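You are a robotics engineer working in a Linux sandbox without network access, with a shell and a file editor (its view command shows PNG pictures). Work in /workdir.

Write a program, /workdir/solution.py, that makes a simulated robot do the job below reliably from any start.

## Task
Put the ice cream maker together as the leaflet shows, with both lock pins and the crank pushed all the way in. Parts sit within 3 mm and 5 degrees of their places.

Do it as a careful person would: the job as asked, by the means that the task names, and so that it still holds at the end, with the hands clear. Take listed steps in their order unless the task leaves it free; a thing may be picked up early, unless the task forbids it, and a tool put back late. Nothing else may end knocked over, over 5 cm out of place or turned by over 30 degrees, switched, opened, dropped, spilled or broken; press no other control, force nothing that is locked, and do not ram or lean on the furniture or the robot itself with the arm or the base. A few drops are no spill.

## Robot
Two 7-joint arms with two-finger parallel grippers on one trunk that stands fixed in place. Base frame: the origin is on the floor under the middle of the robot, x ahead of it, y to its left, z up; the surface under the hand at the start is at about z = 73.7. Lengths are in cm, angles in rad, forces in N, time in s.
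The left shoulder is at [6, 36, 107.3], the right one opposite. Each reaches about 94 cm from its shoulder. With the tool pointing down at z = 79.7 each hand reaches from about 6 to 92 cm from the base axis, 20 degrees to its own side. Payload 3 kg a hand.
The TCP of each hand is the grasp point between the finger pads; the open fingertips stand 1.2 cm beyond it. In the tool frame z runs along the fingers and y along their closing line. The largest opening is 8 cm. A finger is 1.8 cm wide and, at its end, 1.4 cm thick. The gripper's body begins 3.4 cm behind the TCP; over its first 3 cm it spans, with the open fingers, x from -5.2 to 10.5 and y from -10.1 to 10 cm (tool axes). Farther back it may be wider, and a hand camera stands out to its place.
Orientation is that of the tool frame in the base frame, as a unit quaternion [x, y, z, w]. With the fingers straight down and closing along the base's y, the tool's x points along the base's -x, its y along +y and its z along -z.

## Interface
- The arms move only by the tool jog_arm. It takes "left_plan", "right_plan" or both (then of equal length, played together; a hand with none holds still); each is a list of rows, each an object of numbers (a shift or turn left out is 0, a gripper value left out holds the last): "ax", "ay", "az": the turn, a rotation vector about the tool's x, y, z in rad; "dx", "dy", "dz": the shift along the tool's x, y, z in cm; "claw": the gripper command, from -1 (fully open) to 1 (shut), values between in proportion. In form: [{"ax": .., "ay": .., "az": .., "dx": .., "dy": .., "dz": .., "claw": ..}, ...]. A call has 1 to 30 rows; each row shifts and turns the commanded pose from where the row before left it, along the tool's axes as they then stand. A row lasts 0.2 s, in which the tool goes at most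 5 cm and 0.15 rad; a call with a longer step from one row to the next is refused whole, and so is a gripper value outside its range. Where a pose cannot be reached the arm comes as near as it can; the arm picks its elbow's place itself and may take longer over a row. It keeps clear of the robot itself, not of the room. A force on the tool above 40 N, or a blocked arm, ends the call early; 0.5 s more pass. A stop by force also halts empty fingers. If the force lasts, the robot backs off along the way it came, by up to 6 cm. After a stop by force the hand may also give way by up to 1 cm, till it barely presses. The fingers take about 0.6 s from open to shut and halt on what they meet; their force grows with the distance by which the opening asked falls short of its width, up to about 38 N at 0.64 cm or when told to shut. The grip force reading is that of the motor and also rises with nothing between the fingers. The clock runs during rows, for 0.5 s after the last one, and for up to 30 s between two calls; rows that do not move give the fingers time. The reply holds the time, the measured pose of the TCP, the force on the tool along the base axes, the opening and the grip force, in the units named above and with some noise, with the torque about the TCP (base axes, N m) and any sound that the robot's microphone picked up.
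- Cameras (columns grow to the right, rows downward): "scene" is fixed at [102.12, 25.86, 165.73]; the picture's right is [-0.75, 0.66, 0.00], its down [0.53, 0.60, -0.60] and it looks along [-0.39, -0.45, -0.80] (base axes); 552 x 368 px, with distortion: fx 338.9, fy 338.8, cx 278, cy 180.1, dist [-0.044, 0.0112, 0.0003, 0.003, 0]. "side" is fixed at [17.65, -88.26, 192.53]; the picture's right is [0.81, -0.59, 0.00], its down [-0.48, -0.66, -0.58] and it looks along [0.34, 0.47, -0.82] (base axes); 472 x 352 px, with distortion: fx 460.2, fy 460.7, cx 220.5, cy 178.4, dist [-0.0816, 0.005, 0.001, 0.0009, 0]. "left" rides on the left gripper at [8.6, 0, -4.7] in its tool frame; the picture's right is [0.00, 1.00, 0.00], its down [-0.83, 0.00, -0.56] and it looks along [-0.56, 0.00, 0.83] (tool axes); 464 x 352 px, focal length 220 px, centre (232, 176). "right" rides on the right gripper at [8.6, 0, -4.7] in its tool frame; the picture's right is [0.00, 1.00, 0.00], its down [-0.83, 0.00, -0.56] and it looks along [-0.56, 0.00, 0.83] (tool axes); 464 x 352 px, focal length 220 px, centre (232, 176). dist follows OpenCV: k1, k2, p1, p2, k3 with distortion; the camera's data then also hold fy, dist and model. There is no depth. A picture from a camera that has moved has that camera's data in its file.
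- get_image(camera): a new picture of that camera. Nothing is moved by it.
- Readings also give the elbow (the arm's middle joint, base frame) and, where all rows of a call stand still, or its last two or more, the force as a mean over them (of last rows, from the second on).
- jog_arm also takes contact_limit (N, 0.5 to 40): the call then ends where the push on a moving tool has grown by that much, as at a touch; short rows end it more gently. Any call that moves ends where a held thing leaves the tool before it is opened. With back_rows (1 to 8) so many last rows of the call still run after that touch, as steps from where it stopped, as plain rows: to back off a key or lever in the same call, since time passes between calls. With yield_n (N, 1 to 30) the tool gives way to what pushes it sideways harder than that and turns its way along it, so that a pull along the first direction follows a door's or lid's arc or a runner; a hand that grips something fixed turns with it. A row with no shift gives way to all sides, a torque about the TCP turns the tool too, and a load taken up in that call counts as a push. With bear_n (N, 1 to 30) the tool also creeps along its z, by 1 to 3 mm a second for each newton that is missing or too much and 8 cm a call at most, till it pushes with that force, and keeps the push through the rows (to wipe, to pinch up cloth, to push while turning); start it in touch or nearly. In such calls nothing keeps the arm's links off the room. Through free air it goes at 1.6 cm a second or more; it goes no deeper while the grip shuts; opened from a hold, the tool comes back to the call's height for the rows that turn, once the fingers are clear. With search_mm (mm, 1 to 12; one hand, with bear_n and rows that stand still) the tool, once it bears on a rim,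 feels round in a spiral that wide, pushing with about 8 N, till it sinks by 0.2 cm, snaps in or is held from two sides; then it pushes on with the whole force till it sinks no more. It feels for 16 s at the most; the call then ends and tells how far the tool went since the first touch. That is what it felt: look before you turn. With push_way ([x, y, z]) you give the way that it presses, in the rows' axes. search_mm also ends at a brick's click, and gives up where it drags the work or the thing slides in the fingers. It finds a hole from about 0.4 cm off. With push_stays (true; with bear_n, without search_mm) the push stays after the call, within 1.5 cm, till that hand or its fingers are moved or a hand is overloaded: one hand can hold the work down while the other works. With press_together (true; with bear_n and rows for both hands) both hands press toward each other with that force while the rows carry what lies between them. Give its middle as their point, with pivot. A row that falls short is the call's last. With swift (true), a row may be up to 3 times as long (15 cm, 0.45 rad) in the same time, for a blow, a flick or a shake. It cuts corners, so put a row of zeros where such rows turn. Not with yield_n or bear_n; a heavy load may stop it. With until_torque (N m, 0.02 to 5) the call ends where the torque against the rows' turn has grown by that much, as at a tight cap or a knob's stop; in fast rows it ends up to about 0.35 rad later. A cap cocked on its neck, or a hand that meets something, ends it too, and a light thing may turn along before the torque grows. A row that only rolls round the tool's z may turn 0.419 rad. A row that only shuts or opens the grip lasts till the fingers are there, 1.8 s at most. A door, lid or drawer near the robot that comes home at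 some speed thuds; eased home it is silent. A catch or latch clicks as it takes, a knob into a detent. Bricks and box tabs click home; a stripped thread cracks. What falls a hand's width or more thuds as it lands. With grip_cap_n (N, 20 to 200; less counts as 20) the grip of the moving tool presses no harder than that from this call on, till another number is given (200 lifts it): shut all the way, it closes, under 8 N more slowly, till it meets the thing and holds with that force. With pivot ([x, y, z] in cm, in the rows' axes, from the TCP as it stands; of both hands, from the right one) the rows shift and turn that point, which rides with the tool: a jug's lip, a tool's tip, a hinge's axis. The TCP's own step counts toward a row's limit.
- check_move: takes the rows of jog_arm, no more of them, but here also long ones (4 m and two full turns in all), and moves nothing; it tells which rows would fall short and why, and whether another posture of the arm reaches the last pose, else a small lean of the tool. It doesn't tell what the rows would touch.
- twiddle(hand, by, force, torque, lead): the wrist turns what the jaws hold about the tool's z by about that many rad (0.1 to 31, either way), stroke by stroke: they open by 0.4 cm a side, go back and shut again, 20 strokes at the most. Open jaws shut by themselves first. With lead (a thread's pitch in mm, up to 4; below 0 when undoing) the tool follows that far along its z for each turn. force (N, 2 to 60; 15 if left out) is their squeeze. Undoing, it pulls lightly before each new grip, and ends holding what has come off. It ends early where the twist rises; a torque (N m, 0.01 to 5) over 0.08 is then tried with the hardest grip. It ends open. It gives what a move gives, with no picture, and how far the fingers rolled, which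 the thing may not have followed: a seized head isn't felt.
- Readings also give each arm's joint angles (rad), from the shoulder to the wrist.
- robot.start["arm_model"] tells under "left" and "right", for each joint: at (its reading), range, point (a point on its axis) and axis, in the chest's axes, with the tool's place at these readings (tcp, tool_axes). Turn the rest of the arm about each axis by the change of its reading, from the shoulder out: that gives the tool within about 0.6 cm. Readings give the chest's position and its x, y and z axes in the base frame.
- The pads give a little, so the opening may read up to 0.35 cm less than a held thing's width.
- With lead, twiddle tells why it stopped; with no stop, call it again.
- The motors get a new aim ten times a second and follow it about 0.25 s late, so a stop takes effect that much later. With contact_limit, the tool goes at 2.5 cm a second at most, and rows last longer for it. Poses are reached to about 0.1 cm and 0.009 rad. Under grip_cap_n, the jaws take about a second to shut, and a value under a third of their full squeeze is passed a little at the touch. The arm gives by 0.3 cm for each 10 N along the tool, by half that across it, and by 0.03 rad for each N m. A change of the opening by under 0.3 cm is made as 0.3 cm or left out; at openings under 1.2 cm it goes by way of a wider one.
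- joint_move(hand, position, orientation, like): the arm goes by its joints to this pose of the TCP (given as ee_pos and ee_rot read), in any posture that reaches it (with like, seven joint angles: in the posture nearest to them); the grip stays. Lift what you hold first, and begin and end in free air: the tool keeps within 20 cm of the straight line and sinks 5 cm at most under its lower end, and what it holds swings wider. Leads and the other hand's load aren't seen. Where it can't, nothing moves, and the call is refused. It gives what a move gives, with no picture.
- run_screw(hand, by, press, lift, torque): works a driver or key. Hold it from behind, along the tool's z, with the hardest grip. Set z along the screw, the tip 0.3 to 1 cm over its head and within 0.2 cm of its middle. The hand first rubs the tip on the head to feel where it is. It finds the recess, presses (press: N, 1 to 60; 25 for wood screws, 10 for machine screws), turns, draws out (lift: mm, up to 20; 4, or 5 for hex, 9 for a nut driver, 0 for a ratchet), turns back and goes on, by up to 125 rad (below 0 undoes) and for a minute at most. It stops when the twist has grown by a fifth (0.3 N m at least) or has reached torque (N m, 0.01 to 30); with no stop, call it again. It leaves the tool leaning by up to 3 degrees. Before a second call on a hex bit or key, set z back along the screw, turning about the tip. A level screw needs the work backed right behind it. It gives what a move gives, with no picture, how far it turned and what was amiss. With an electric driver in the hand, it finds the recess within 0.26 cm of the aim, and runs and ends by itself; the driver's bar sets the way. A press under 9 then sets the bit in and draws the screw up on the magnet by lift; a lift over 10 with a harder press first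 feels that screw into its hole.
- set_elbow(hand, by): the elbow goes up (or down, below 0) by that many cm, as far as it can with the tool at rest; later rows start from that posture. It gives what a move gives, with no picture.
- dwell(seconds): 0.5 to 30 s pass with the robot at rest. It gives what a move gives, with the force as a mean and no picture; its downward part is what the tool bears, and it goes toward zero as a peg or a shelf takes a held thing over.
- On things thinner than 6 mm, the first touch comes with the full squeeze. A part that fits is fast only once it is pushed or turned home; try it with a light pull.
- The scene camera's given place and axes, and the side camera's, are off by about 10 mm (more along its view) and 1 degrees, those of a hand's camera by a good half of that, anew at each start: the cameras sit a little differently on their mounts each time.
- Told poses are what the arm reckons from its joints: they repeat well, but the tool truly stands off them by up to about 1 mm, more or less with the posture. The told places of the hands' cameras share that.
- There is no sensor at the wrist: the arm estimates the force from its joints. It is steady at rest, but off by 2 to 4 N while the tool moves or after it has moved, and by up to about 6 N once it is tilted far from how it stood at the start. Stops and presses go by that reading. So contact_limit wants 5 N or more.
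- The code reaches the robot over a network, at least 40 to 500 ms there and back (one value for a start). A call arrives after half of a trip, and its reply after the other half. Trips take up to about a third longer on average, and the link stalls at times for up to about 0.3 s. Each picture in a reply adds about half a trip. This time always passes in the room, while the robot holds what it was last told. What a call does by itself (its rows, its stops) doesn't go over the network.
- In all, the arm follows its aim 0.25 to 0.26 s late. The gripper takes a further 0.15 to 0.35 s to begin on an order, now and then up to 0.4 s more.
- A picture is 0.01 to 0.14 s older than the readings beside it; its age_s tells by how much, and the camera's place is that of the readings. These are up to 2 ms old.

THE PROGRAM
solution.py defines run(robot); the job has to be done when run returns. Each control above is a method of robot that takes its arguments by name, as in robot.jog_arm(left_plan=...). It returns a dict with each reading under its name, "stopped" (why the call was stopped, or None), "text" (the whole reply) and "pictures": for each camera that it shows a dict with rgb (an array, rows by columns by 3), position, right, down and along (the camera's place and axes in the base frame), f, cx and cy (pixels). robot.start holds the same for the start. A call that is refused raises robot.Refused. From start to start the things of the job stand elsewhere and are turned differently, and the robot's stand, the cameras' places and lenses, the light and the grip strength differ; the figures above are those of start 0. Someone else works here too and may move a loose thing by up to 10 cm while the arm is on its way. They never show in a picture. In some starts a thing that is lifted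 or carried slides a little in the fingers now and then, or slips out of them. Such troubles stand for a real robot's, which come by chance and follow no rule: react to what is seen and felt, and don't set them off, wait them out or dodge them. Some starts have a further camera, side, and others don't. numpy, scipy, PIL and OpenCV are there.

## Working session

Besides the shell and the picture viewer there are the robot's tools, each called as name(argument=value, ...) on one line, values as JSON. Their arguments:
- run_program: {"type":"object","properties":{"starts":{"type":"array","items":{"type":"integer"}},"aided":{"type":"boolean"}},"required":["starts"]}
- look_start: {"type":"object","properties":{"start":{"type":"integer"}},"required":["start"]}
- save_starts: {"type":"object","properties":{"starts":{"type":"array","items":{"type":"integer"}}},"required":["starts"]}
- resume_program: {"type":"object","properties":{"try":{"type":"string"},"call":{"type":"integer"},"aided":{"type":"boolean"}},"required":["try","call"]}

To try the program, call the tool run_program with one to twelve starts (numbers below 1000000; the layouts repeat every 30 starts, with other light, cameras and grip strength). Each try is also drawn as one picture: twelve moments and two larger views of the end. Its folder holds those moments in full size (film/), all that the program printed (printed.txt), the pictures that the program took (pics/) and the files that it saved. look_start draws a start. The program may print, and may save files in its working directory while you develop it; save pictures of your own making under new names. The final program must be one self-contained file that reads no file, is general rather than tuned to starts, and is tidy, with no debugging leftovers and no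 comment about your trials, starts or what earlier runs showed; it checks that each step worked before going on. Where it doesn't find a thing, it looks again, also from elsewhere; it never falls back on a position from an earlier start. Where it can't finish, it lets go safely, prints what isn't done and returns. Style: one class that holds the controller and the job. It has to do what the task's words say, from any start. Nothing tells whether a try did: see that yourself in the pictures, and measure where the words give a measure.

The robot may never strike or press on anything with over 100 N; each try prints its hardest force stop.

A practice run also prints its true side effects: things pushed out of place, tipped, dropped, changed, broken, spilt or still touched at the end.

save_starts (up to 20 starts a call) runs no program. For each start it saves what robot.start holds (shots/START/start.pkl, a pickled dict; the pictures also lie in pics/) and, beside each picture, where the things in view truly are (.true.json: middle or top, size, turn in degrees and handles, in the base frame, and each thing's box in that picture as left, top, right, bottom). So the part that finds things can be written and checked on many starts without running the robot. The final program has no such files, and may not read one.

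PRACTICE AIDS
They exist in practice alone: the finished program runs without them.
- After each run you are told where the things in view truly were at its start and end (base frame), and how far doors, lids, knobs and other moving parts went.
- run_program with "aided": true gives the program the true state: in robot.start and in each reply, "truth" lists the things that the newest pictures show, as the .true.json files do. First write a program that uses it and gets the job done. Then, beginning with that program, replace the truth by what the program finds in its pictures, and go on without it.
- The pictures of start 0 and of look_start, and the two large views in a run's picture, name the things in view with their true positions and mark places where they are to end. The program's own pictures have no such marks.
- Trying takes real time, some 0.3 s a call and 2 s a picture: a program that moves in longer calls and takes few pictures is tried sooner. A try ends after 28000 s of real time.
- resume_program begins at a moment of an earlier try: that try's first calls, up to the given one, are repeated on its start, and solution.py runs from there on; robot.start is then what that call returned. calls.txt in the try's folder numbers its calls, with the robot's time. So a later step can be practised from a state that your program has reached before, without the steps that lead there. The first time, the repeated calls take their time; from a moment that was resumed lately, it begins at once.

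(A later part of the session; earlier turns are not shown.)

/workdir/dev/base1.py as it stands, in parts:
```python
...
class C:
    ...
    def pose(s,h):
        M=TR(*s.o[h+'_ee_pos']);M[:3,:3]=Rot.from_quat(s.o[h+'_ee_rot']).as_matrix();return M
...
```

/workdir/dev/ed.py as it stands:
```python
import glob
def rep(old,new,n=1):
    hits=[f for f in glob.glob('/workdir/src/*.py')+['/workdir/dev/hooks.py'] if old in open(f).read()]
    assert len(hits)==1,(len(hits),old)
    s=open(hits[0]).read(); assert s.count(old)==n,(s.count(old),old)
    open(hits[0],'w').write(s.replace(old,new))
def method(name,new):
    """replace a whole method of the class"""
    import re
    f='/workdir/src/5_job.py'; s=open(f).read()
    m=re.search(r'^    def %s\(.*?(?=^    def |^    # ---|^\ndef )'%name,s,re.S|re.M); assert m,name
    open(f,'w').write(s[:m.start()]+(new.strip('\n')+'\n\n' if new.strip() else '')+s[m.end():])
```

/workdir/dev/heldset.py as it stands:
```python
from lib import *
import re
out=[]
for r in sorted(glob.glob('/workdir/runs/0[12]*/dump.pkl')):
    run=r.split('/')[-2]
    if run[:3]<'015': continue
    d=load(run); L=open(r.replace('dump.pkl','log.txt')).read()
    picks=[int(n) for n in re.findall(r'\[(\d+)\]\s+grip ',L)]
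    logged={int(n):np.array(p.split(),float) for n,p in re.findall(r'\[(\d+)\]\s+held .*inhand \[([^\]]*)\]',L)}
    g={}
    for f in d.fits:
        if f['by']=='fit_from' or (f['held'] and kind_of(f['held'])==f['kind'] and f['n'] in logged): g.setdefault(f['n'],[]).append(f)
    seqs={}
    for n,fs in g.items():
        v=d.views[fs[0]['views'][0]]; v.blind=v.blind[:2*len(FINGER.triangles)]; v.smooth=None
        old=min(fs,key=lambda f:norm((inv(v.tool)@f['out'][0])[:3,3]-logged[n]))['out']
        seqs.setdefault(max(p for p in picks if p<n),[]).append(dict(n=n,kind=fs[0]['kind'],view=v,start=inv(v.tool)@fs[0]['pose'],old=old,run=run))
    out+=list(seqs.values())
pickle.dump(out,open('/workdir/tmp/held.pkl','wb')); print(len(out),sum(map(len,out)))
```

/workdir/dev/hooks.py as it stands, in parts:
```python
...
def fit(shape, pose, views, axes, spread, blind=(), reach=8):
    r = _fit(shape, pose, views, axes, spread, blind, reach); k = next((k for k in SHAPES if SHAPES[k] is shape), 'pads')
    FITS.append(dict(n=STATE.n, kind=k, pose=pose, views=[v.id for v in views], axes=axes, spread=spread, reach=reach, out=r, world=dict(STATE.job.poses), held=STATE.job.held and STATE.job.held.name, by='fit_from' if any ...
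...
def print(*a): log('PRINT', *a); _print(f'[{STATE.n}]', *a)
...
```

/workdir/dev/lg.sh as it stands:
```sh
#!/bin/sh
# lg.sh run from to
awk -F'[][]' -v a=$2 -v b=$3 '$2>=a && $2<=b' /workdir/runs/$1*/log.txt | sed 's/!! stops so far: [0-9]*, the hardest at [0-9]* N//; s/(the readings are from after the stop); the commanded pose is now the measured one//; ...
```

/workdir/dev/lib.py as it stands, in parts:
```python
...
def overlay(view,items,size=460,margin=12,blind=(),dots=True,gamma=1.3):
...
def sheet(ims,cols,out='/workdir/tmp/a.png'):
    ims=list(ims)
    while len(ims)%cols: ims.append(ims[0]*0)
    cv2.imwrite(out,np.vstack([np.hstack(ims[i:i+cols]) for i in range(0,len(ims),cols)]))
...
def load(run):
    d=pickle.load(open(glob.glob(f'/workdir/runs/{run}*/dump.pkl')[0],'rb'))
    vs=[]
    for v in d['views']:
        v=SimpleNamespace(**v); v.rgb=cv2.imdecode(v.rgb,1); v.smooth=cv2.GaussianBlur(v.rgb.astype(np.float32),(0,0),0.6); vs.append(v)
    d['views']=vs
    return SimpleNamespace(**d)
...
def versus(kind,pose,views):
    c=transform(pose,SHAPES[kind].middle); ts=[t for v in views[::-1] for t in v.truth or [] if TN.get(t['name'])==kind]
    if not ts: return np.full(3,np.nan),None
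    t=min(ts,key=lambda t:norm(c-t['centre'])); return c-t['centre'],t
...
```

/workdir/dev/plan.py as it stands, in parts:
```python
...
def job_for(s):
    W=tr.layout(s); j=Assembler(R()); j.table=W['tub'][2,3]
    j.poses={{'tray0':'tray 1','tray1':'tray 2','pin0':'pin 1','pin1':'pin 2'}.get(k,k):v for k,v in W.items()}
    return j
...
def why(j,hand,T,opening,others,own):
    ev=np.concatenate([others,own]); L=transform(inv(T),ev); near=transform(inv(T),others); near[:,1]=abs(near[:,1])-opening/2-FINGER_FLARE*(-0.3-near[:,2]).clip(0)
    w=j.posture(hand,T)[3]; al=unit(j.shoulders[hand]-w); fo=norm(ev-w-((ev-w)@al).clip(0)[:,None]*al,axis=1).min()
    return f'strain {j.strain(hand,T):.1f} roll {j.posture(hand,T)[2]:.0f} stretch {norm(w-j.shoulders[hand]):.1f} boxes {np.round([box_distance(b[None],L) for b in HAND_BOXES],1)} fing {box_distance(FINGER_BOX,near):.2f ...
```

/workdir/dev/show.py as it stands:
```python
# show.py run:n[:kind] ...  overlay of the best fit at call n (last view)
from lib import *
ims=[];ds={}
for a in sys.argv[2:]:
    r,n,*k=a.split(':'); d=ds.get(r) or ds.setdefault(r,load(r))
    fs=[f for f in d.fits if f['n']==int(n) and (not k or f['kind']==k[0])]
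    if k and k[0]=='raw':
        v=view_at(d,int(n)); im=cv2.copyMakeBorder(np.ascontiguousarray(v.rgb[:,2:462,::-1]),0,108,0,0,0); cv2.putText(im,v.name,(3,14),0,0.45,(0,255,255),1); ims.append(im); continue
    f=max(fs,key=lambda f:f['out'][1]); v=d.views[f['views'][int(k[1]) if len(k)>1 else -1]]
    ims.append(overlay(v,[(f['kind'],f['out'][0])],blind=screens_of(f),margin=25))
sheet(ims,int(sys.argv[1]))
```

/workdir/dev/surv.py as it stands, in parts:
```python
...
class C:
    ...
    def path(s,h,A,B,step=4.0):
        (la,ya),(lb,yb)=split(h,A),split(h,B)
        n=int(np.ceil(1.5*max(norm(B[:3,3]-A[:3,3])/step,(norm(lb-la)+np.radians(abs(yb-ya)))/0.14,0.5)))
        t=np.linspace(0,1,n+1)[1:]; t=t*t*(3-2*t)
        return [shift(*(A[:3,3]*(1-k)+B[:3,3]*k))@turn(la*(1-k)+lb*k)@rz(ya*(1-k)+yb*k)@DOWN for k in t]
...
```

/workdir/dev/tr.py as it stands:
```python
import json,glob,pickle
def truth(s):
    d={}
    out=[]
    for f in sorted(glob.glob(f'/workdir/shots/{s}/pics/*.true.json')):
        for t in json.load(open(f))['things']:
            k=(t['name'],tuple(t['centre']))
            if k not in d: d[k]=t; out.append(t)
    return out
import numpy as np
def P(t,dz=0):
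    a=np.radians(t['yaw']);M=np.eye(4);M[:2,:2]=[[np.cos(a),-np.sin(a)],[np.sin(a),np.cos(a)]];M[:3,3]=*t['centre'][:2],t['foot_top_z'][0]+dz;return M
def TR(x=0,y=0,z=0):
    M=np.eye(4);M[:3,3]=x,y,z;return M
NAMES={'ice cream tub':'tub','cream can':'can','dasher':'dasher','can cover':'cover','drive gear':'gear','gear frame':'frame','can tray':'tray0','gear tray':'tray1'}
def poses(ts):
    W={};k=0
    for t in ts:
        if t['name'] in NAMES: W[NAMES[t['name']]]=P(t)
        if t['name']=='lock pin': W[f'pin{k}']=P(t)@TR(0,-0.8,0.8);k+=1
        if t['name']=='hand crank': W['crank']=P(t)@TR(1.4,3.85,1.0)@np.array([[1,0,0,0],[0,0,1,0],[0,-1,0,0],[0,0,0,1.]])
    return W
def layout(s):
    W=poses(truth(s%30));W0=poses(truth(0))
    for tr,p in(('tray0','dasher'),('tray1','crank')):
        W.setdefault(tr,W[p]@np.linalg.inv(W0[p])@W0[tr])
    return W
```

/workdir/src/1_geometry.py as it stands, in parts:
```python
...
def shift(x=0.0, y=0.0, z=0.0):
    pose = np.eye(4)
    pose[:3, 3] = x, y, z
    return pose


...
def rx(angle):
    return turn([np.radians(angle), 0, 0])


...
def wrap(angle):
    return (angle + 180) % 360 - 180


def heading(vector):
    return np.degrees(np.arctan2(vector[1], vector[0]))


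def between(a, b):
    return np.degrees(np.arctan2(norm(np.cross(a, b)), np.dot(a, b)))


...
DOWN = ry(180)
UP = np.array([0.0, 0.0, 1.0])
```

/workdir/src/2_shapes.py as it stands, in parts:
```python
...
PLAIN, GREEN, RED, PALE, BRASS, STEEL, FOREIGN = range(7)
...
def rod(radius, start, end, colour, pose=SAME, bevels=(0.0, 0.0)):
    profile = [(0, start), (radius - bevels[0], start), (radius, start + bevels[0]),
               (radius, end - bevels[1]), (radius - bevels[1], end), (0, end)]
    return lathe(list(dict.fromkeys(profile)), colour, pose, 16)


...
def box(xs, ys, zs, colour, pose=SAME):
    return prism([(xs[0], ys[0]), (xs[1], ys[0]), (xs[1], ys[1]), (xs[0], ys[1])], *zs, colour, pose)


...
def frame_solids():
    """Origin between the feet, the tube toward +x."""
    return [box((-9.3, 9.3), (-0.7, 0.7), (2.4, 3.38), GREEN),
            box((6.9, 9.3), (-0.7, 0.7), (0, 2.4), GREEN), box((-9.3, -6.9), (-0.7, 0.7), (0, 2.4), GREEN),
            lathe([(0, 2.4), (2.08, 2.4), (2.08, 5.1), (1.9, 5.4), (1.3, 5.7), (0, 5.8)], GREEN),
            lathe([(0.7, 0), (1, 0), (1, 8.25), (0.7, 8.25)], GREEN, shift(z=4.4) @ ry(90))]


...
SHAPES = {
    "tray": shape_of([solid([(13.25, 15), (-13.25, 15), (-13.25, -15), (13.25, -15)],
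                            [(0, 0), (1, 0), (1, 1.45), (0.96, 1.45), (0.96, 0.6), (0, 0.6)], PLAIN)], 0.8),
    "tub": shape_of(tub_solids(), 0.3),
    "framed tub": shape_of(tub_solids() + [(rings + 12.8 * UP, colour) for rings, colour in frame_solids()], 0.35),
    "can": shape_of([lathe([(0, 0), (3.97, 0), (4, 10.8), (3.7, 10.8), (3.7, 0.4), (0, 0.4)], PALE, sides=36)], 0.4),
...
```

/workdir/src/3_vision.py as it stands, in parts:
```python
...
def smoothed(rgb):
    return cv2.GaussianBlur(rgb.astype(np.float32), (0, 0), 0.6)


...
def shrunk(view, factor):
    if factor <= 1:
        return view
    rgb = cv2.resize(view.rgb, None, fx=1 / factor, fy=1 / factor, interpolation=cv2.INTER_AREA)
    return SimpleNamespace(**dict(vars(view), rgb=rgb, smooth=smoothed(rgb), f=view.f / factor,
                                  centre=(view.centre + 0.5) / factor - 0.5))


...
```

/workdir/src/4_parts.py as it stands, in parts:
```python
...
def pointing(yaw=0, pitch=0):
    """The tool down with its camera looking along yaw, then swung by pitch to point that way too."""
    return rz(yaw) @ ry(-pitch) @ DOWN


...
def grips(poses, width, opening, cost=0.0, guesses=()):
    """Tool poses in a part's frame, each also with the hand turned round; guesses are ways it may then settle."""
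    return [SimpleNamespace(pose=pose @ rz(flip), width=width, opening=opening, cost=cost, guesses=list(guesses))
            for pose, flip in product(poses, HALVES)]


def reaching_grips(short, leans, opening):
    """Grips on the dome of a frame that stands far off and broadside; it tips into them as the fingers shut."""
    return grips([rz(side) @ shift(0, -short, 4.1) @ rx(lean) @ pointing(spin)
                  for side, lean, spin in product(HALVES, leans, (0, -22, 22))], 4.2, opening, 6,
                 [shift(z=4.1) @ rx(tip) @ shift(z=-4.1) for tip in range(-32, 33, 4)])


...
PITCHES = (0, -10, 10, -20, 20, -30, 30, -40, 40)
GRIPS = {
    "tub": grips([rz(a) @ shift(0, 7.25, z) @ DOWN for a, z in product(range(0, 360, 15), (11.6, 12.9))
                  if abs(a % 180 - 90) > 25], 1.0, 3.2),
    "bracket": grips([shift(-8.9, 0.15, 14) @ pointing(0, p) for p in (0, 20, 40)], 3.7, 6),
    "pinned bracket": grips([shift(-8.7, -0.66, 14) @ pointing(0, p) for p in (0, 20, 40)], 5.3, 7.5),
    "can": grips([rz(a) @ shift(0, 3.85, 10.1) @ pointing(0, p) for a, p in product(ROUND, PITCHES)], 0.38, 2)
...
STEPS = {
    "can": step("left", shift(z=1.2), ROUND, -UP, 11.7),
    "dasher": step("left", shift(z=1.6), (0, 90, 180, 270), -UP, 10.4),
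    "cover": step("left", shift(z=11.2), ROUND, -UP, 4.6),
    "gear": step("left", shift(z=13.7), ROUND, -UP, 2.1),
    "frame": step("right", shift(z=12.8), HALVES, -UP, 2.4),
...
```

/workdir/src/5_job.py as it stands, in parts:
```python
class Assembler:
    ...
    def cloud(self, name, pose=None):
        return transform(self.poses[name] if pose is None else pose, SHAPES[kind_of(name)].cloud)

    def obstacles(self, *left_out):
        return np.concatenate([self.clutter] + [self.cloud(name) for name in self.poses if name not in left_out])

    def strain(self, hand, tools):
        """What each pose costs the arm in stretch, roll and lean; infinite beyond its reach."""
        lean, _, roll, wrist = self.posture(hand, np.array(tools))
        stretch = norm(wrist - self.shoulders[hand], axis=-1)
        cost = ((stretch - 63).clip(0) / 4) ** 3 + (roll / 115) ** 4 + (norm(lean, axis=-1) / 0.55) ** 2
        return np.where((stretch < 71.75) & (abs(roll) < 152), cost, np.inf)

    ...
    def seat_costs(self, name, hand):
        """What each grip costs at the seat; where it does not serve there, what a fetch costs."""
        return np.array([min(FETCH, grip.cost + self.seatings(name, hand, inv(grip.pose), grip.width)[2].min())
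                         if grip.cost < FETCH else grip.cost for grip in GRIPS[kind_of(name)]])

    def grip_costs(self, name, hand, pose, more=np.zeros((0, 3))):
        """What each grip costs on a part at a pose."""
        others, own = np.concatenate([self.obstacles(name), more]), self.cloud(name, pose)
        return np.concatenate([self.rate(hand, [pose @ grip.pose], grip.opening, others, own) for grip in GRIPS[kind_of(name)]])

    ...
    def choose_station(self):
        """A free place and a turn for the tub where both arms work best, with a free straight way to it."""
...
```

```bash
cd /workdir; sh dev/lg.sh 028_start228 215 272 170 | grep -v "get_image\|check_move" | cut -c1-170 | grep -E "held|set_fingers|feel|release|grip|SETDOWN"; echo; grep -E "held frame" runs/028_start232/log.txt runs/027_start227/log.txt runs/027_start235/log.txt -h | cut -c1-170
```

```text
[215] grip frame right [ 0. -1.4 4.1] lean [ 7. -30. 0.] roll 12 strain 2.2
[216] . r pick>take_hold>set_fingers 1 t 392.7 [77.18 -9.79 96.5 ] F [-1. 0. -0.] w 8.0 0.1 j 0.4 
[222] . r pick>take_hold>feel 14 t 402.3 [82.57 -2.62 78.34] F [-0. -1. -1.] w 8.0 0.0 j 0.2 {'cl': 7} 
[223] . r pick>take_hold>set_fingers 1 t 404.0 [82.65 -2.57 78.6 ] F [-2. -3. 5.] w 4.72 44.0 j 0.2 
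[226] held frame n=48 v=1 share 0.62 moved 0.44 err [ 0.35 0.11 -0.01] yaw -2.0 tilt 1.9/3 inhand [0.32 1.79 3.89] short 8.8 askew 2
[226] SETDOWN
[229] held frame n=1 v=1 share 0.46 moved 0.13 err [ 0.01 -0.02 0.04] yaw 0.6 tilt 1.2/2 inhand [0.29 1.72 3.99] short -7.3 askew 1
[233] . r set_down>feel 27 t 420.6 [76.57 5.67 78.33] F [-1. -3. -0.] w 4.72 43.5 j 0.3 {'cl': 7} !! stopped in row 24 (right hand): the force on the tool changed by as m
[233] release short -12.32
[234] . r set_down>release>set_fingers 1 t 421.8 [76.6 5.68 78.34] F [-0. -2. 1.] w 5.72 0.0 j 0.3 
[235] . r set_down>release>move 4 t 423.1 [74.84 4.86 81.81] F [-1. -1. -0.] w 5.72 0.0 j 0.3 
[247] grip frame right [ 0. -1.4 4.1] lean [ 10. -27. 0.] roll 17 strain 1.0
[248] . r pick>take_hold>set_fingers 1 t 450.2 [71.29 -2.13 96.45] F [-2. 0. 1.] w 8.0 0.0 j 0.9 
[255] . r pick>take_hold>feel 14 t 460.6 [75.68 5.64 78. ] F [-1. -2. 0.] w 8.0 0.1 j 0.6 {'cl': 7} 
[256] . r pick>take_hold>set_fingers 1 t 462.5 [75.7 5.64 78.16] F [-2. -2. 3.] w 4.68 43.7 j 0.6 
[259] held frame n=48 v=1 share 0.66 moved 1.66 err [ 0.18 0.11 -0.03] yaw -0.9 tilt 2.4/2 inhand [0.21 1.62 3.81] short 9.0 askew 2
[259] SETDOWN
[262] held frame n=31 v=1 share 0.41 moved 1.08 err [ 0.03 -0.02 -0.09] yaw 1.5 tilt 5.4/23 inhand [0.29 0.83 5.11] short -8.2 askew 8
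[264] . r set_down>feel 27 t 477.8 [76.46 4.74 79.02] F [-0. -1. -1.] w 4.0 42.2 j 0.7 {'cl': 7} !! stopped in row 24 (right hand): the force on the tool changed by as mu
[264] release short -12.43
[265] . r set_down>release>set_fingers 1 t 479.0 [76.45 4.76 79.05] F [-1. -1. 1.] w 5.72 0.3 j 0.7 
[266] . r set_down>release>move 5 t 480.6 [75.21 4.02 82.71] F [ 0. -1. -0.] w 5.7 0.1 j 0.7 

[226]   held frame n=1 v=1 share 0.59 moved 0.08 err [-0.02  0.1   0.  ] yaw 0.0 tilt 2.0/2 inhand [-0.04  0.05  4.09] short 9.1 askew 2
[229]   held frame n=31 v=1 share 0.59 moved 1.17 err [-0.05  0.1   0.  ] yaw -0.8 tilt 4.5/5 inhand [-0.58 -0.54  4.99] short 6.9 askew 11
[231]   held frame n=1 v=1 share 0.49 moved 0.24 err [ 0.07  0.25 -0.01] yaw 0.8 tilt 1.5/8 inhand [-0.68 -0.46  5.2 ] short 8.2 askew 1
[233]   held frame n=1 v=1 share 0.47 moved 0.04 err [ 0.05  0.2  -0.05] yaw 0.4 tilt 0.2/9 inhand [-0.67 -0.5   5.22] short 3.2 askew 0
[252]   held frame n=1 v=1 share 0.49 moved 0.42 err [ 0.02  0.21 -0.06] yaw 0.5 tilt 1.1/8 inhand [-0.74 -0.47  5.63] short 6.8 askew 1
[254]   held frame n=1 v=1 share 0.49 moved 0.08 err [ 0.01  0.21 -0.02] yaw 0.3 tilt 0.7/8 inhand [-0.73 -0.4   5.59] short 8.4 askew 1
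[256]   held frame n=1 v=1 share 0.46 moved 0.05 err [ 0.05  0.23 -0.1 ] yaw -0.2 tilt 0.1/8 inhand [-0.72 -0.44  5.62] short 3.2 askew 0
[272]   held frame n=1 v=1 share 0.45 moved 0.18 err [ 0.05  0.21 -0.03] yaw 0.3 tilt 3.1/9 inhand [-0.55 -0.37  5.65] short -7.2 askew 3
[301]   held frame n=31 v=1 share 0.61 moved 0.32 err [ 0.02  0.11 -0.1 ] yaw -2.1 tilt 4.0/2 inhand [0.14 0.1  4.07] short 9.2 askew 4
[304]   held frame n=1 v=1 share 0.43 moved 0.18 err [-0.06  0.15 -0.03] yaw -0.8 tilt 2.7/3 inhand [0.16 0.27 4.02] short 7.9 askew 3
[306]   held frame n=1 v=1 share 0.41 moved 0.06 err [-0.1   0.05 -0.03] yaw -0.2 tilt 0.8/0 inhand [0.19 0.33 4.02] short 7.5 askew 1
[308]   held frame n=1 v=1 share 0.46 moved 0.06 err [-0.03  0.14 -0.06] yaw -0.1 tilt 0.4/1 inhand [0.16 0.35 4.08] short 3.3 askew 0
[267]   held frame n=18 v=1 share 0.55 moved 0.42 err [ 0.22 -0.03 -0.18] yaw 1.4 tilt 8.4/1 inhand [-0.21  1.31  4.2 ]
[270]   held frame n=1 v=1 share 0.57 moved 0.05 err [ 0.18 -0.03 -0.15] yaw 1.0 tilt 0.3/8 inhand [-0.19  1.27  4.18]
[299]   held frame n=1 v=1 share 0.56 moved 0.21 err [ 0.01 -0.01 -0.01] yaw -0.2 tilt 0.7/0 inhand [ 2.08 -0.07  3.55]
[303]   held frame n=31 v=1 share 0.65 moved 0.46 err [ 0.02 -0.09 -0.16] yaw 3.1 tilt 3.2/3 inhand [ 2.11 -0.14  3.65]
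[305]   held frame n=1 v=1 share 0.48 moved 0.22 err [-0.02 -0.14 -0.1 ] yaw 1.1 tilt 1.2/1 inhand [ 1.97 -0.25  3.78]
[307]   held frame n=1 v=1 share 0.46 moved 0.04 err [ 0.03 -0.15 -0.06] yaw 0.7 tilt 0.2/0 inhand [ 1.98 -0.22  3.74]
[323]   held frame n=31 v=1 share 0.64 moved 0.04 err [-0.03 -0.04 -0.14] yaw 0.6 tilt 8.8/8 inhand [ 2.29 -0.39  3.47]
[325]   held frame n=1 v=1 share 0.55 moved 0.07 err [-0.   -0.17 -0.03] yaw 1.2 tilt 0.1/0 inhand [ 2.34 -0.34  3.44]
[327]   held frame n=1 v=1 share 0.54 moved 0.15 err [ 0.04 -0.22 -0.04] yaw 1.3 tilt 1.3/1 inhand [ 2.22 -0.4   3.52]grep: runs/027_start235/log.txt: No such file or directory
```

```bash
cd /workdir/dev; sed -i "s/glob.glob('\/workdir\/runs\/0\[12\]\*\/dump.pkl')/glob.glob('\/workdir\/runs\/0[1-9]*\/dump.pkl')/" heldset.py; python3 - <<'E'
s=open('heldset.py').read()
s=s.replace("old=old,run=run))","old=old,run=run,w=widths[max(k for k in widths if k<n)]))").replace("    g={}\n","    widths={int(n):float(w) for n,w in re.findall(r'\\[(\\d+)\\]\\s+\\. [lr] .*? w ([\\d.]+) ',L)}\n    g={}\n")
open('heldset.py','w').write(s)
E
time python3 heldset.py
```

```text
270 1094
real	0m18.915s
user	0m16.882s
sys	0m1.812s
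```

```bash
cd /workdir/dev; cat > fr2.py <<'E'
from lib import *
S=pickle.load(open('/workdir/tmp/held.pkl','rb')); ims=[]
for seq in S:
  for s in seq:
    if (s['run'],s['n']) in [('028_start228',262),('028_start232',231),('028_start232',233),('028_start232',256),('027_start227',267),('027_start227',307)]:
        v=SimpleNamespace(**vars(s['view'])); v.smooth=smoothed(v.rgb); p=s['old'][0]; out=[]
        tt=versus('frame',p,[v])[1]
        res=[fit(SHAPES['frame'],p@shift(z=4.1)@rx(a)@shift(z=-4.1),[v],v.tool,(0.3,0.3,0.3,1.5,3,2)) for a in range(-28,29,4)]
        print(s['run'],s['n'],'w',s['w'],'true',tt['tilt'],' '.join(f"{np.degrees(np.arcsin(r[0][2,1])):.0f}:{r[1]:.2f}" for r in res))
        b=max(res,key=lambda r:r[1]); v.name=f"{s['n']}"; ims.append(overlay(v,[('frame',b[0])],size=420))
sheet(ims,3)
E
python3 fr2.py
```

```text
027_start227 267 w 4.67 true 1 -36:0.08 -32:0.07 -28:0.09 -24:0.41 -20:0.45 -14:0.44 -8:0.51 -8:0.56 -8:0.53 -1:0.47 4:0.45 5:0.42 12:0.19 15:0.15 20:0.12
027_start227 307 w 4.1 true 0 -29:0.13 -25:0.15 -18:0.26 -15:0.27 -13:0.28 -6:0.39 -2:0.47 -0:0.46 1:0.45 4:0.40 13:0.40 15:0.20 20:0.21 23:0.21 28:0.24
028_start228 262 w 4.0 true 23 -21:0.31 -17:0.29 -13:0.30 -9:0.33 -5:0.35 -1:0.31 3:0.33 7:0.35 10:0.37 14:0.36 17:0.36 21:0.26 26:0.27 30:0.26 32:0.26
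028_start232 231 w 3.98 true 8 -26:0.27 -23:0.26 -19:0.29 -11:0.42 -10:0.43 -6:0.47 -1:0.44 1:0.49 7:0.39 11:0.39 14:0.36 18:0.39 21:0.38 25:0.36 29:0.30
028_start232 233 w 3.98 true 9 -27:0.28 -24:0.27 -20:0.28 -13:0.40 -12:0.41 -7:0.41 -2:0.44 0:0.47 5:0.42 9:0.38 12:0.34 16:0.31 20:0.36 24:0.37 29:0.31
028_start232 256 w 3.91 true 8 -28:0.24 -23:0.27 -19:0.29 -12:0.39 -12:0.39 -7:0.42 -1:0.46 -0:0.46 5:0.41 6:0.39 11:0.35 15:0.38 20:0.36 25:0.36 28:0.30
```

View /workdir/tmp/a.png

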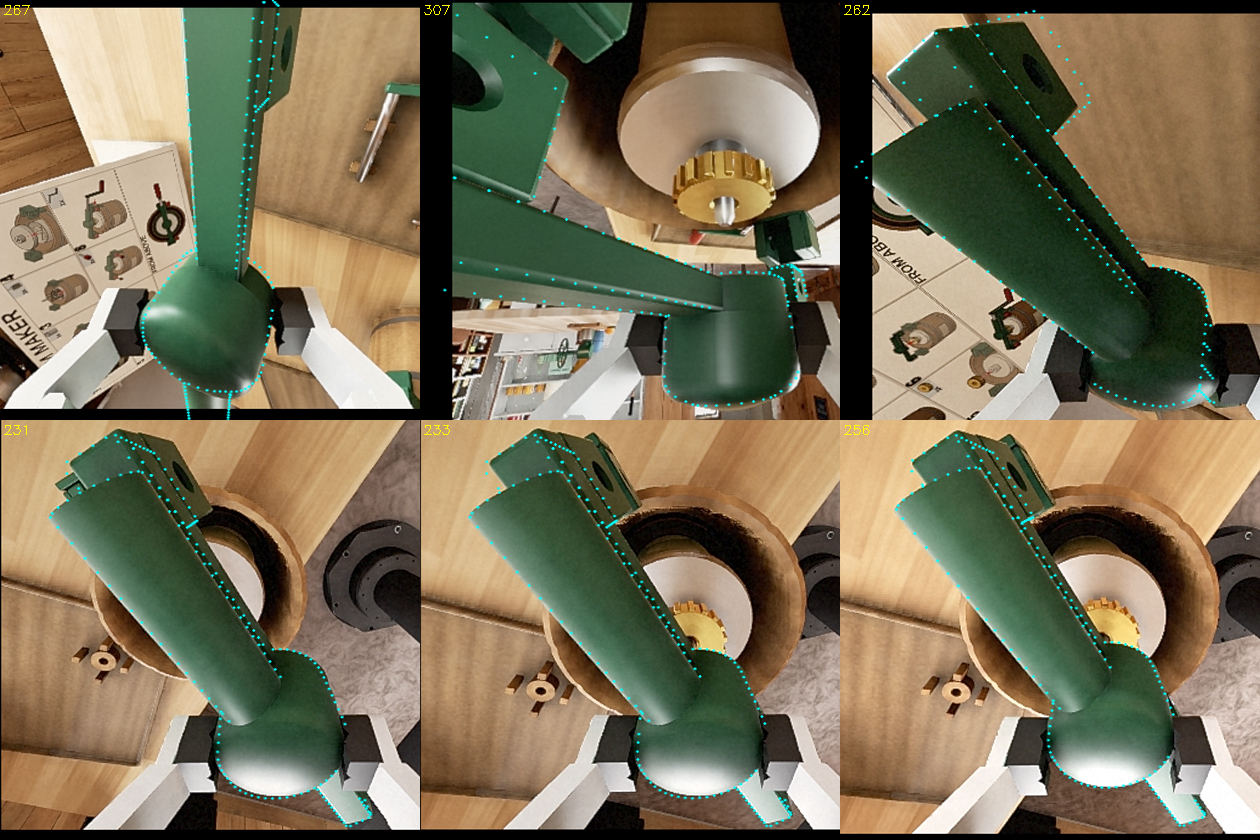

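```bash
cd /workdir/dev; cat > fr3.py <<'E'
from lib import *
S=pickle.load(open('/workdir/tmp/held.pkl','rb'))
for seq in S:
    s=seq[0]
    if s['kind']!='frame': continue
    g=inv(s['start'])
    lean=np.degrees(np.arcsin(g[2,1])); spin=np.degrees(np.arcsin(g[0,1]))
    print(s['run'],s['n'],g[:3,3].round(1),f'lean {lean:.0f} spin {spin:.0f} cam{"+" if g[0,0]>0 else "-"}',[x['w'] for x in seq][:7])
E
python3 fr3.py
```

```text
015_start180 218 [-0.  -0.   4.3] lean 0 spin -25 cam+ [4.11, 4.08, 4.08, 4.08]
015_start182 210 [-0.  -0.   4.3] lean -0 spin -25 cam- [4.1, 4.1, 4.1, 4.1]
015_start183 264 [0.1 0.  4.3] lean -0 spin -25 cam- [4.11, 4.11, 4.11, 4.11]
015_start184 197 [ 0.  -0.   4.3] lean -0 spin -25 cam+ [4.12, 4.12, 4.12, 4.12]
015_start185 211 [-0.1 -1.4  5. ] lean -30 spin 0 cam+ [4.4, 4.36, 4.36, 4.36]
015_start187 221 [0.  0.  4.3] lean 0 spin 25 cam+ [4.12, 4.12, 4.12, 4.12]
015_start189 241 [-0.  -0.   4.1] lean 0 spin 25 cam+ [4.11, 4.11, 4.11, 4.11]
016_start181 226 [-0.  -1.5  4.3] lean -30 spin -0 cam+ [4.26, 4.26, 4.26, 4.26]
016_start182 212 [-0.  -0.   4.2] lean 0 spin -25 cam- [4.1, 4.1, 4.1, 4.1]
016_start184 204 [ 0.  -0.   4.2] lean -0 spin -25 cam+ [4.12, 4.12, 4.12, 4.12]
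016_start185 210 [ 0.  -1.4  4.1] lean -30 spin -0 cam+ [4.2, 4.12, 4.12, 4.12]
016_start186 206 [0.  0.  4.1] lean -0 spin -0 cam- [4.1, 4.1, 4.1, 4.1]
016_start188 243 [-0.  -0.   4.2] lean -0 spin -25 cam+ [4.1, 4.1, 4.1, 4.1]
017_start183 299 [ 0.  -0.1  4.1] lean 0 spin -25 cam- [4.1, 4.1, 4.1, 4.1]
017_start200 226 [-0.1 -1.4  4.6] lean -31 spin 22 cam+ [4.81, 4.81, 4.81, 4.81, 4.79, 4.79, 4.79]
020_start191 233 [ 0.1 -0.1  4.3] lean 0 spin 25 cam+ [4.1, 4.1]
020_start191 263 [-0.  -0.   4.2] lean 0 spin 25 cam+ [4.1, 4.1]
020_start191 294 [0.  0.  4.2] lean -1 spin 25 cam+ [4.1, 4.1]
020_start191 324 [0.1 0.  4.3] lean 0 spin 25 cam+ [4.1, 4.1]
020_start191 353 [0.  0.  4.3] lean 0 spin 25 cam+ [4.1, 4.08, 4.08, 4.08]
020_start200 209 [-0.1 -1.6  5. ] lean -32 spin 22 cam+ [4.37, 4.37, 4.37, 4.37, 4.37, 4.37, 4.37]
024_start193 283 [0.  0.  4.2] lean 0 spin 25 cam+ [4.12, 4.12, 4.12, 4.12]
024_start195 203 [-0.  -0.   4.2] lean 0 spin 25 cam+ [4.13, 4.13, 4.13, 4.13]
027_start215 204 [-0.1 -1.3  4.3] lean -30 spin -22 cam+ [4.77, 4.77]
027_start215 237 [-0.   0.1  4.1] lean -0 spin -25 cam+ [4.09, 4.09, 4.09, 4.09]
027_start223 225 [0.  0.1 4.2] lean 0 spin 25 cam+ [4.12, 4.12, 4.12, 4.12]
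027_start226 234 [ 0.  -0.   4.2] lean 0 spin -25 cam+ [4.1, 4.1, 4.1, 4.1]
027_start227 267 [-0.   0.4  4.2] lean -28 spin -0 cam- [4.67, 4.67]
027_start227 299 [-0.  -0.1  4.2] lean -0 spin 25 cam- [4.11, 4.1, 4.1, 4.1, 4.11, 4.11, 4.11]
027_start230 206 [ 0.2 -1.5  4.6] lean -31 spin 22 cam+ [4.8, 4.8]
027_start230 239 [ 0.  -1.5  4.3] lean -26 spin -22 cam+ [4.14, 4.14, 4.14, 4.14]
027_start231 263 [0.  0.  4.2] lean -0 spin -25 cam+ [4.1, 4.1, 4.1, 4.1]
027_start232 253 [ 0.  -0.   4.2] lean 0 spin -25 cam+ [4.12, 4.12, 4.12, 4.12]
027_start234 244 [ 0.  -0.   4.2] lean -0 spin -25 cam+ [4.12, 4.11, 4.11, 4.11]
028_start228 226 [ 0.  -1.4  4.4] lean -30 spin -22 cam+ [4.72, 4.72]
028_start228 259 [ 0.  -1.4  4.2] lean -26 spin -22 cam+ [4.68, 4.0]
028_start229 225 [-0.1  0.1  4.2] lean 0 spin -25 cam+ [4.1, 4.1, 4.1, 4.1]
028_start232 226 [ 0.  -0.   4.2] lean -0 spin -25 cam+ [4.12, 4.05, 3.98, 3.98, 3.91, 3.91, 3.91]
028_start232 301 [ 0.  -0.   4.1] lean -0 spin -25 cam+ [4.12, 4.12, 4.12, 4.12]
028_start235 211 [0.  0.  4.3] lean 0 spin -25 cam+ [4.08, 4.08, 4.08, 4.08]
```

```bash
cd /workdir/dev; cat > fr.py <<'E'
from plan import *
def tube(xs,leans,t): return grips([shift(x,0,4.4) @ rx(s*l) @ DOWN @ shift(z=t-1.2) for x,s,l in product(xs,(1,-1),leans)], 2.2, 4.4)
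fam={'dome':grips([shift(z=3.8) @ pointing(a, p) for a, p in product((0, -20, 20,-33,33), PITCHES+(-48,48))], 4.1, 6.5),
'tube':tube((3.4,),(15,25,30,35,40),0.75),'tubeX':tube((3.4,5,6.5),(15,25,30,33,36,39),0.75),
'reach2': reaching_grips(1.4, (28, 32, 34), 8)}
for s in map(int,sys.argv[1:]):
    j=job_for(s); g=j.choose_station(); j.poses['tub']=g
    for n in list(STEPS)[:4]: j.poses[n]=g@STEPS[n].seat; j.done.append(n)
    F=j.poses['frame']; d=F[:3,3]-j.shoulders['right']
    out=f'{s:2d} {F[:2,3]} d {norm(d[:2]):.0f} ang {wrap(heading(F[:,0])-heading(d)):2.0f} |'
    for k,G in fam.items():
        GRIPS['frame']=G
        a=j.grip_costs('frame','right',F); b=j.seat_costs('frame','right'); i=np.argmin(a+b)
        out+=f' {k} {a.min():.0f}; {a[i]:.0f}+{b[i]:.0f} lean {between(G[i].pose[:3,2],-UP):.0f} L{j.grip_costs("frame","left",F).min():.0f}|'
    print(out,flush=True)
    if s==20:
        for g in fam['tube']:
            if j.strain('right',F@g.pose)<1e9 or (F@g.pose)[0,2]>0.4: print(round(between(g.pose[:3,2],-UP)),why(j,'right',F@g.pose,4.4,j.obstacles('frame'),j.cloud('frame')))
        print(j.shoulders)
E
python3 fr.py 1 4 5 8 11 17 18 20 23; grep -m3 "refit ok frame" ../runs/027_start230/log.txt; python3 - <<'E'
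from lib import *
for r in ('027_start230','020_start200','028_start228'):
    d=pickle.load(open(glob.glob(f'/workdir/runs/{r}*/dump.pkl')[0],'rb'))
    if 'snaps' in d:
        s=pickle.loads(list(d['snaps'].values())[0]); print(s['shoulders'],s['poses']['frame'][:3,3])
E
```

```text
 1 [ 90.8 -12.4] d 88 ang -87 | dome inf; inf+3 lean 0 Linf| tube 11; 11+1 lean 30 Linf| tubeX 11; 11+2 lean 33 Linf| reach2 6; 6+8 lean 34 Linf|
 4 [ 86.  -21.6] d 81 ang -126 | dome 2; 2+1 lean 20 Linf| tube 1; 1+1 lean 15 Linf| tubeX 1; 1+1 lean 15 Linf| reach2 2; 2+7 lean 28 Linf|
 5 [82.8  0.9] d 85 ang -111 | dome inf; inf+25 lean 0 L7| tube 3; 3+1 lean 30 L8| tubeX 2; 3+1 lean 25 L8| reach2 3; 3+8 lean 32 L3|
 8 [ 83.3 -11.9] d 81 ang -109 | dome 3; 3+1 lean 20 Linf| tube 1; 1+1 lean 15 Linf| tubeX 1; 1+1 lean 15 Linf| reach2 1; 1+7 lean 28 Linf|
11 [ 90.1 -16.6] d 86 ang 150 | dome 9; 9+19 lean 30 Linf| tube 9; 9+17 lean 35 Linf| tubeX 4; 4+17 lean 25 Linf| reach2 inf; inf+9 lean 28 Linf|
17 [ 89.6 -21.1] d 85 ang 81 | dome 10; 10+17 lean 30 Linf| tube 4; 4+17 lean 35 Linf| tubeX 4; 4+17 lean 33 Linf| reach2 inf; inf+8 lean 28 Linf|
18 [83.8 -2.3] d 85 ang -100 | dome inf; inf+25 lean 0 Linf| tube 3; 3+1 lean 30 Linf| tubeX 3; 3+1 lean 30 Linf| reach2 3; 3+7 lean 28 L9|
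20 [ 93.5 -16.3] d 90 ang -94 | dome inf; inf+7 lean 0 Linf| tube inf; inf+2 lean 15 Linf| tubeX inf; inf+2 lean 15 Linf| reach2 inf; inf+9 lean 28 Linf|
25 strain inf roll -137 stretch 73.9 boxes [2.1 3.8 4.  5.2 8.2] fing 2.35 fore 17 low 3.6
25 strain inf roll 43 stretch 73.9 boxes [2.1 3.  4.4 5.9 9.7] fing 2.35 fore 17 low 3.6
30 strain inf roll -137 stretch 73.0 boxes [1.8 3.7 4.  5.1 6.9] fing 2.23 fore 16 low 2.6
30 strain inf roll 43 stretch 73.0 boxes [1.8 2.9 4.4 5.8 9.5] fing 2.23 fore 16 low 2.6
35 strain inf roll -137 stretch 72.2 boxes [1.7 3.8 4.  5.  5.6] fing 2.15 fore 14 low 1.7
35 strain inf roll 43 stretch 72.2 boxes [1.7 2.8 4.4 5.7 8.6] fing 2.15 fore 14 low 1.7
40 strain 13.8 roll -137 stretch 71.7 boxes [1.6 3.7 3.9 5.  4.2] fing 2.08 fore 13 low 0.8
40 strain 11.9 roll 43 stretch 71.7 boxes [1.6 2.8 4.4 5.7 7.6] fing 2.08 fore 13 low 0.8
{'left': array([  5.99,  35.99, 107.3 ]), 'right': array([  5.99, -36.01, 107.3 ])}
23 [ 83.4 -17.4] d 80 ang 98 | dome 3; 5+3 lean 10 Linf| tube 1; 1+16 lean 15 Linf| tubeX 1; 1+16 lean 15 Linf| reach2 inf; inf+9 lean 28 Linf|
[32]   refit ok frame n=6 v=14 share 0.52 moved 0.30 err [-0.01  0.1  -0.2 ] yaw -0.1 tilt 2.8/2
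[192]   refit ok frame n=1 v=2 share 0.55 moved 0.09 err [-0.04  0.09 -0.13] yaw -0.1 tilt 2.6/2
[196]   refit ok frame n=1 v=1 share 0.60 moved 0.03 err [-0.05  0.12 -0.15] yaw -0.2 tilt 2.5/2
{'left': array([  6.04,  35.99, 107.28]), 'right': array([  6.04, -36.01, 107.28])} [ 93.44 -16.07  74.8 ]
{'left': array([  5.99,  36.  , 107.29]), 'right': array([  5.99, -36.  , 107.29])} [ 93.58 -16.14  74.41]
{'left': array([  5.99,  36.01, 107.3 ]), 'right': array([  5.99, -35.99, 107.3 ])} [83.82 -2.26 74.2 ]
```

```bash
cd /workdir/dev; sh lg.sh 028_start228 274 296 170 | grep refit; python3 show.py 3 028_start228:281:frame 028_start228:281:frame:0 028_start228:292:frame 2>&1 | tail -3
```

```text
[274] refit ok tub n=1 v=2 share 0.51 moved 0.02 err [ 0.08 0.09 -0.06] yaw -0.6 tilt 0.0/0
[278] refit FAIL frame n=1 v=2 share 0.08 moved 0.12 err [2.92 1.4 0.89] yaw 0.7 tilt 0.8/70
[278] refit ok frame n=19 v=2 share 0.64 moved 0.84 err [0.11 0.08 0.02] yaw 0.7 tilt 72.0/70
[282] refit ok frame n=1 v=2 share 0.69 moved 0.06 err [0.11 0.09 0.02] yaw 0.4 tilt 71.0/70
[289] refit ok tub n=1 v=2 share 0.51 moved 0.03 err [ 0.07 0.11 -0.06] yaw -0.5 tilt 0.0/0
[293] refit ok frame n=1 v=2 share 0.68 moved 0.04 err [0.1 0.05 0.06] yaw 0.4 tilt 70.7/70
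  File "/workdir/dev/show.py", line 9, in <module>
    f=max(fs,key=lambda f:f['out'][1]); v=d.views[f['views'][int(k[1]) if len(k)>1 else -1]]
ValueError: max() iterable argument is empty
```

```bash
cd /workdir/dev; python3 show.py 3 028_start228:282:frame 028_start228:282:frame:0 028_start228:214:frame 2>&1 | tail -3;  sh lg.sh 028_start228 209 222 170 | grep refit
```

```text
[209] refit ok tub n=1 v=2 share 0.43 moved 0.03 err [-0.02 0.07 -0.09] yaw 0.2 tilt 0.0/0
[209] refit ok gear n=2 v=2 share 0.49 moved 0.12 err [-0.06 0.08 0.01] yaw 26.2 tilt 0.2/0
[214] refit ok frame n=1 v=2 share 0.63 moved 0.05 err [ 0.1 0.04 -0.03] yaw -0.3 tilt 1.0/0
[218] refit ok frame n=1 v=1 share 0.60 moved 0.02 err [ 0.09 0.06 -0.01] yaw -0.3 tilt 1.1/0
[220] refit ok frame n=1 v=1 share 0.53 moved 0.06 err [0.16 0.05 0. ] yaw -0.4 tilt 1.3/0
```

View /workdir/tmp/a.png

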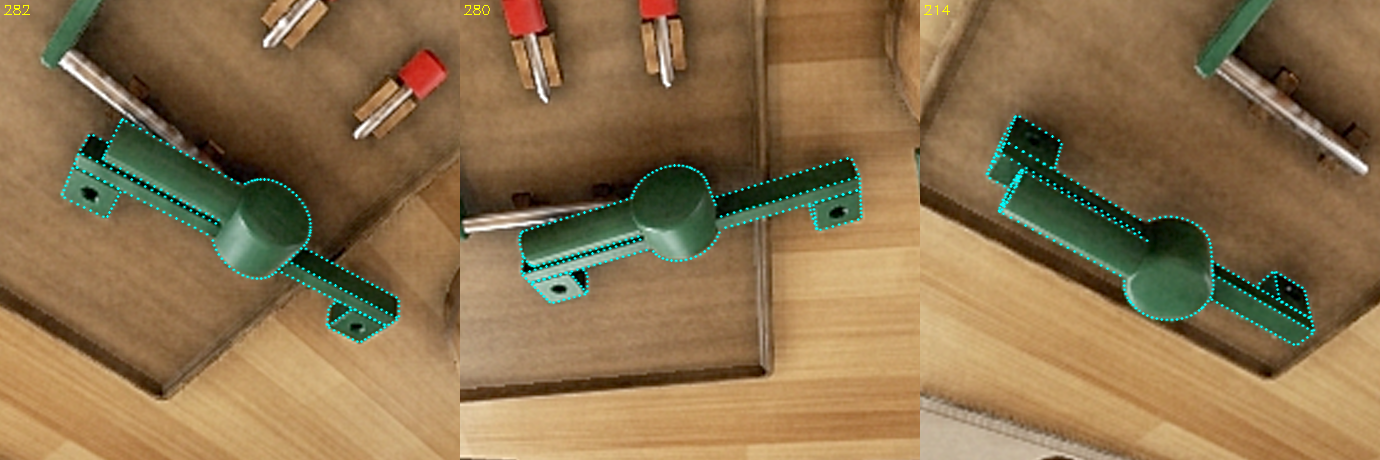

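```bash
cd /workdir; cat > tmp/e.py <<'E'
import sys; sys.path.insert(0,'dev')
from ed import *
rep('''    """Origin between the feet, the tube toward +x."""
    return [box((-9.3, 9.3), (-0.7, 0.7), (2.4, 3.38), GREEN),
''','''    """Origin between the feet, the tube toward +x; the pin holes are drawn as plain patches."""
    return [box((-9.3, 9.3), (-0.7, 0.7), (2.4, 3.38), GREEN),
            *(rod(0.48, -0.71, 0.71, PLAIN, shift(x, 0, 1.2) @ rx(90)) for x in (-8.1, 8.1)),
''')
E
python3 tmp/e.py; cd dev; python3 fr2.py
```

```text
027_start227 267 w 4.67 true 1 -36:0.08 -32:0.07 -28:0.09 -24:0.41 -20:0.46 -14:0.43 -8:0.50 -8:0.55 -8:0.52 -1:0.43 4:0.42 6:0.42 12:0.19 16:0.12 20:0.11
027_start227 307 w 4.1 true 0 -29:0.13 -25:0.15 -18:0.25 -14:0.30 -12:0.30 -7:0.37 -3:0.41 -0:0.43 1:0.46 4:0.38 13:0.34 16:0.19 20:0.19 24:0.19 26:0.25
028_start228 262 w 4.0 true 23 -21:0.29 -18:0.30 -13:0.29 -9:0.31 -6:0.31 -1:0.31 3:0.30 7:0.33 10:0.33 15:0.34 17:0.35 23:0.22 27:0.27 30:0.26 33:0.27
028_start232 231 w 3.98 true 8 -26:0.24 -23:0.25 -19:0.27 -11:0.40 -9:0.41 -6:0.45 0:0.47 1:0.48 7:0.38 10:0.38 14:0.35 18:0.39 21:0.38 25:0.36 29:0.29
028_start232 233 w 3.98 true 9 -27:0.27 -24:0.26 -20:0.27 -13:0.39 -12:0.39 -7:0.40 -3:0.42 0:0.46 5:0.41 9:0.38 12:0.33 16:0.31 20:0.36 24:0.37 29:0.31
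028_start232 256 w 3.91 true 8 -27:0.25 -23:0.27 -20:0.26 -12:0.39 -12:0.39 -6:0.42 -1:0.45 0:0.44 2:0.45 6:0.39 11:0.35 15:0.38 20:0.36 25:0.35 29:0.28
```

View /workdir/tmp/a.png

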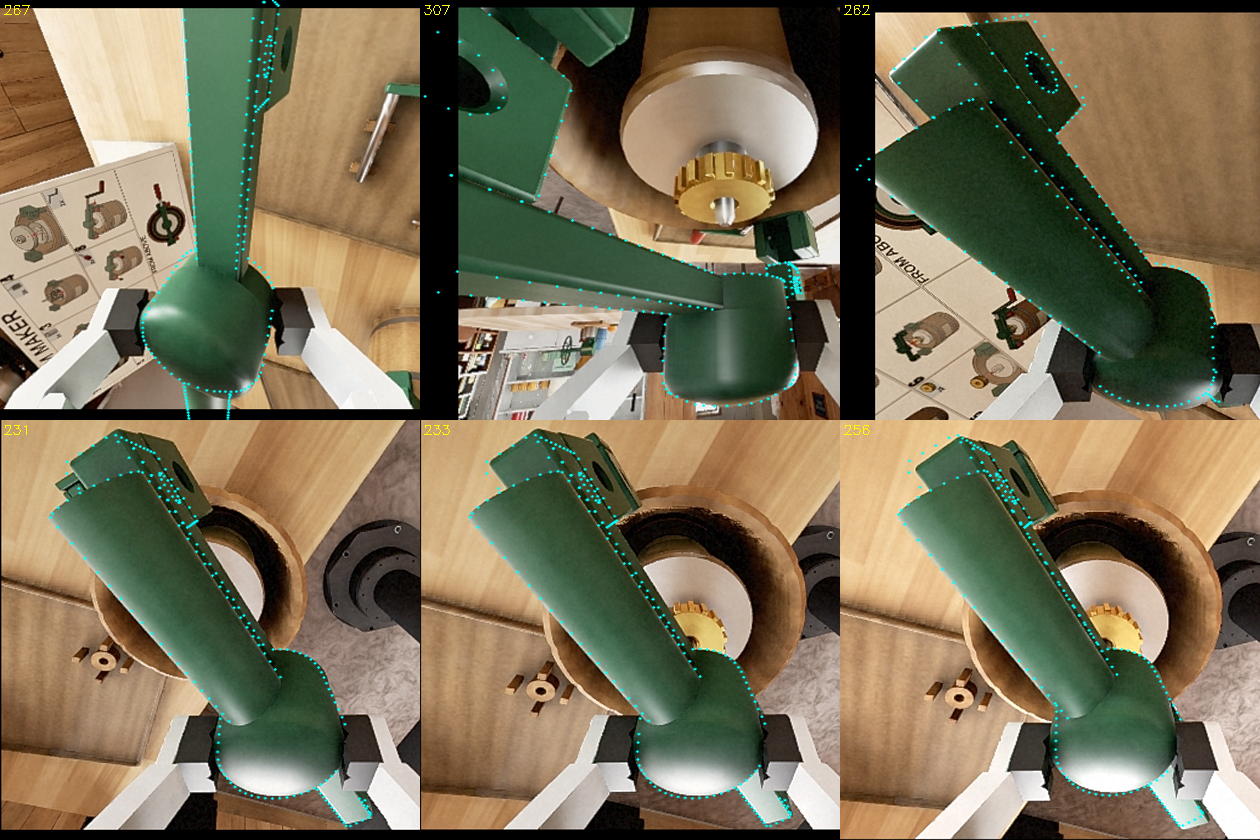

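```bash
cd /workdir/dev; cat > fr2.py <<'E'
from lib import *
S=pickle.load(open('/workdir/tmp/held.pkl','rb')); ims=[]
for seq in S:
  for s in seq:
    if (s['run'],s['n']) in [('028_start228',262),('028_start232',231),('028_start232',233),('028_start232',256),('027_start227',267),('017_start200',226)]:
        v=SimpleNamespace(**vars(s['view'])); v.smooth=smoothed(v.rgb); p=s['old'][0]; out=[]
        tt=versus('frame',p,[v])[1]; res=[]
        for a in range(-28,29,7):
            q=p@shift(z=4.1)@rx(a)@shift(z=-4.1); ss=[]
            for f in (4,2,1):
                q,sh=fit(SHAPES['frame'],q,[shrunk(v,f)],v.tool,np.multiply((0.2,0.15,0.25,3,3,2),f**0.7)); ss.append(sh)
            res.append((q,sh,ss))
        print(s['run'],s['n'],'w',s['w'],'true',tt['tilt'],' '.join(f"{np.degrees(np.arcsin(r[0][2,1])):.0f}:{r[2][1]:.2f}/{r[1]:.2f}" for r in res))
        b=max(res,key=lambda r:r[1]+r[2][1]); v.name=f"{s['n']}"; ims.append(overlay(v,[('frame',b[0])],size=420))
sheet(ims,3)
E
python3 fr2.py
```

```text
017_start200 226 w 4.81 true 2 -9:0.39/0.33 -3:0.72/0.66 -1:0.69/0.65 -1:0.69/0.65 -1:0.69/0.65 12:0.41/0.31 12:0.46/0.40 14:0.42/0.33 12:0.47/0.39
027_start227 267 w 4.67 true 1 -32:0.49/0.42 -25:0.46/0.41 -20:0.53/0.45 -20:0.53/0.45 -20:0.53/0.45 3:0.59/0.41 3:0.59/0.41 3:0.59/0.41 3:0.60/0.41
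028_start228 262 w 4.0 true 23 -20:0.32/0.28 -21:0.23/0.19 6:0.37/0.31 21:0.57/0.36 21:0.57/0.38 21:0.57/0.36 22:0.54/0.36 22:0.57/0.38 21:0.57/0.38
028_start232 231 w 3.98 true 8 -8:0.51/0.42 -8:0.51/0.42 -8:0.51/0.42 -8:0.51/0.42 1:0.52/0.48 7:0.48/0.38 7:0.48/0.38 15:0.40/0.34 24:0.40/0.36
028_start232 233 w 3.98 true 9 -13:0.49/0.39 -13:0.48/0.38 -13:0.48/0.38 -10:0.48/0.38 6:0.45/0.41 6:0.45/0.41 6:0.45/0.41 20:0.42/0.37 28:0.40/0.31
028_start232 256 w 3.91 true 8 -12:0.47/0.39 -12:0.47/0.39 -12:0.47/0.39 -9:0.46/0.37 5:0.51/0.43 6:0.52/0.39 5:0.51/0.42 19:0.44/0.37 24:0.38/0.36
```

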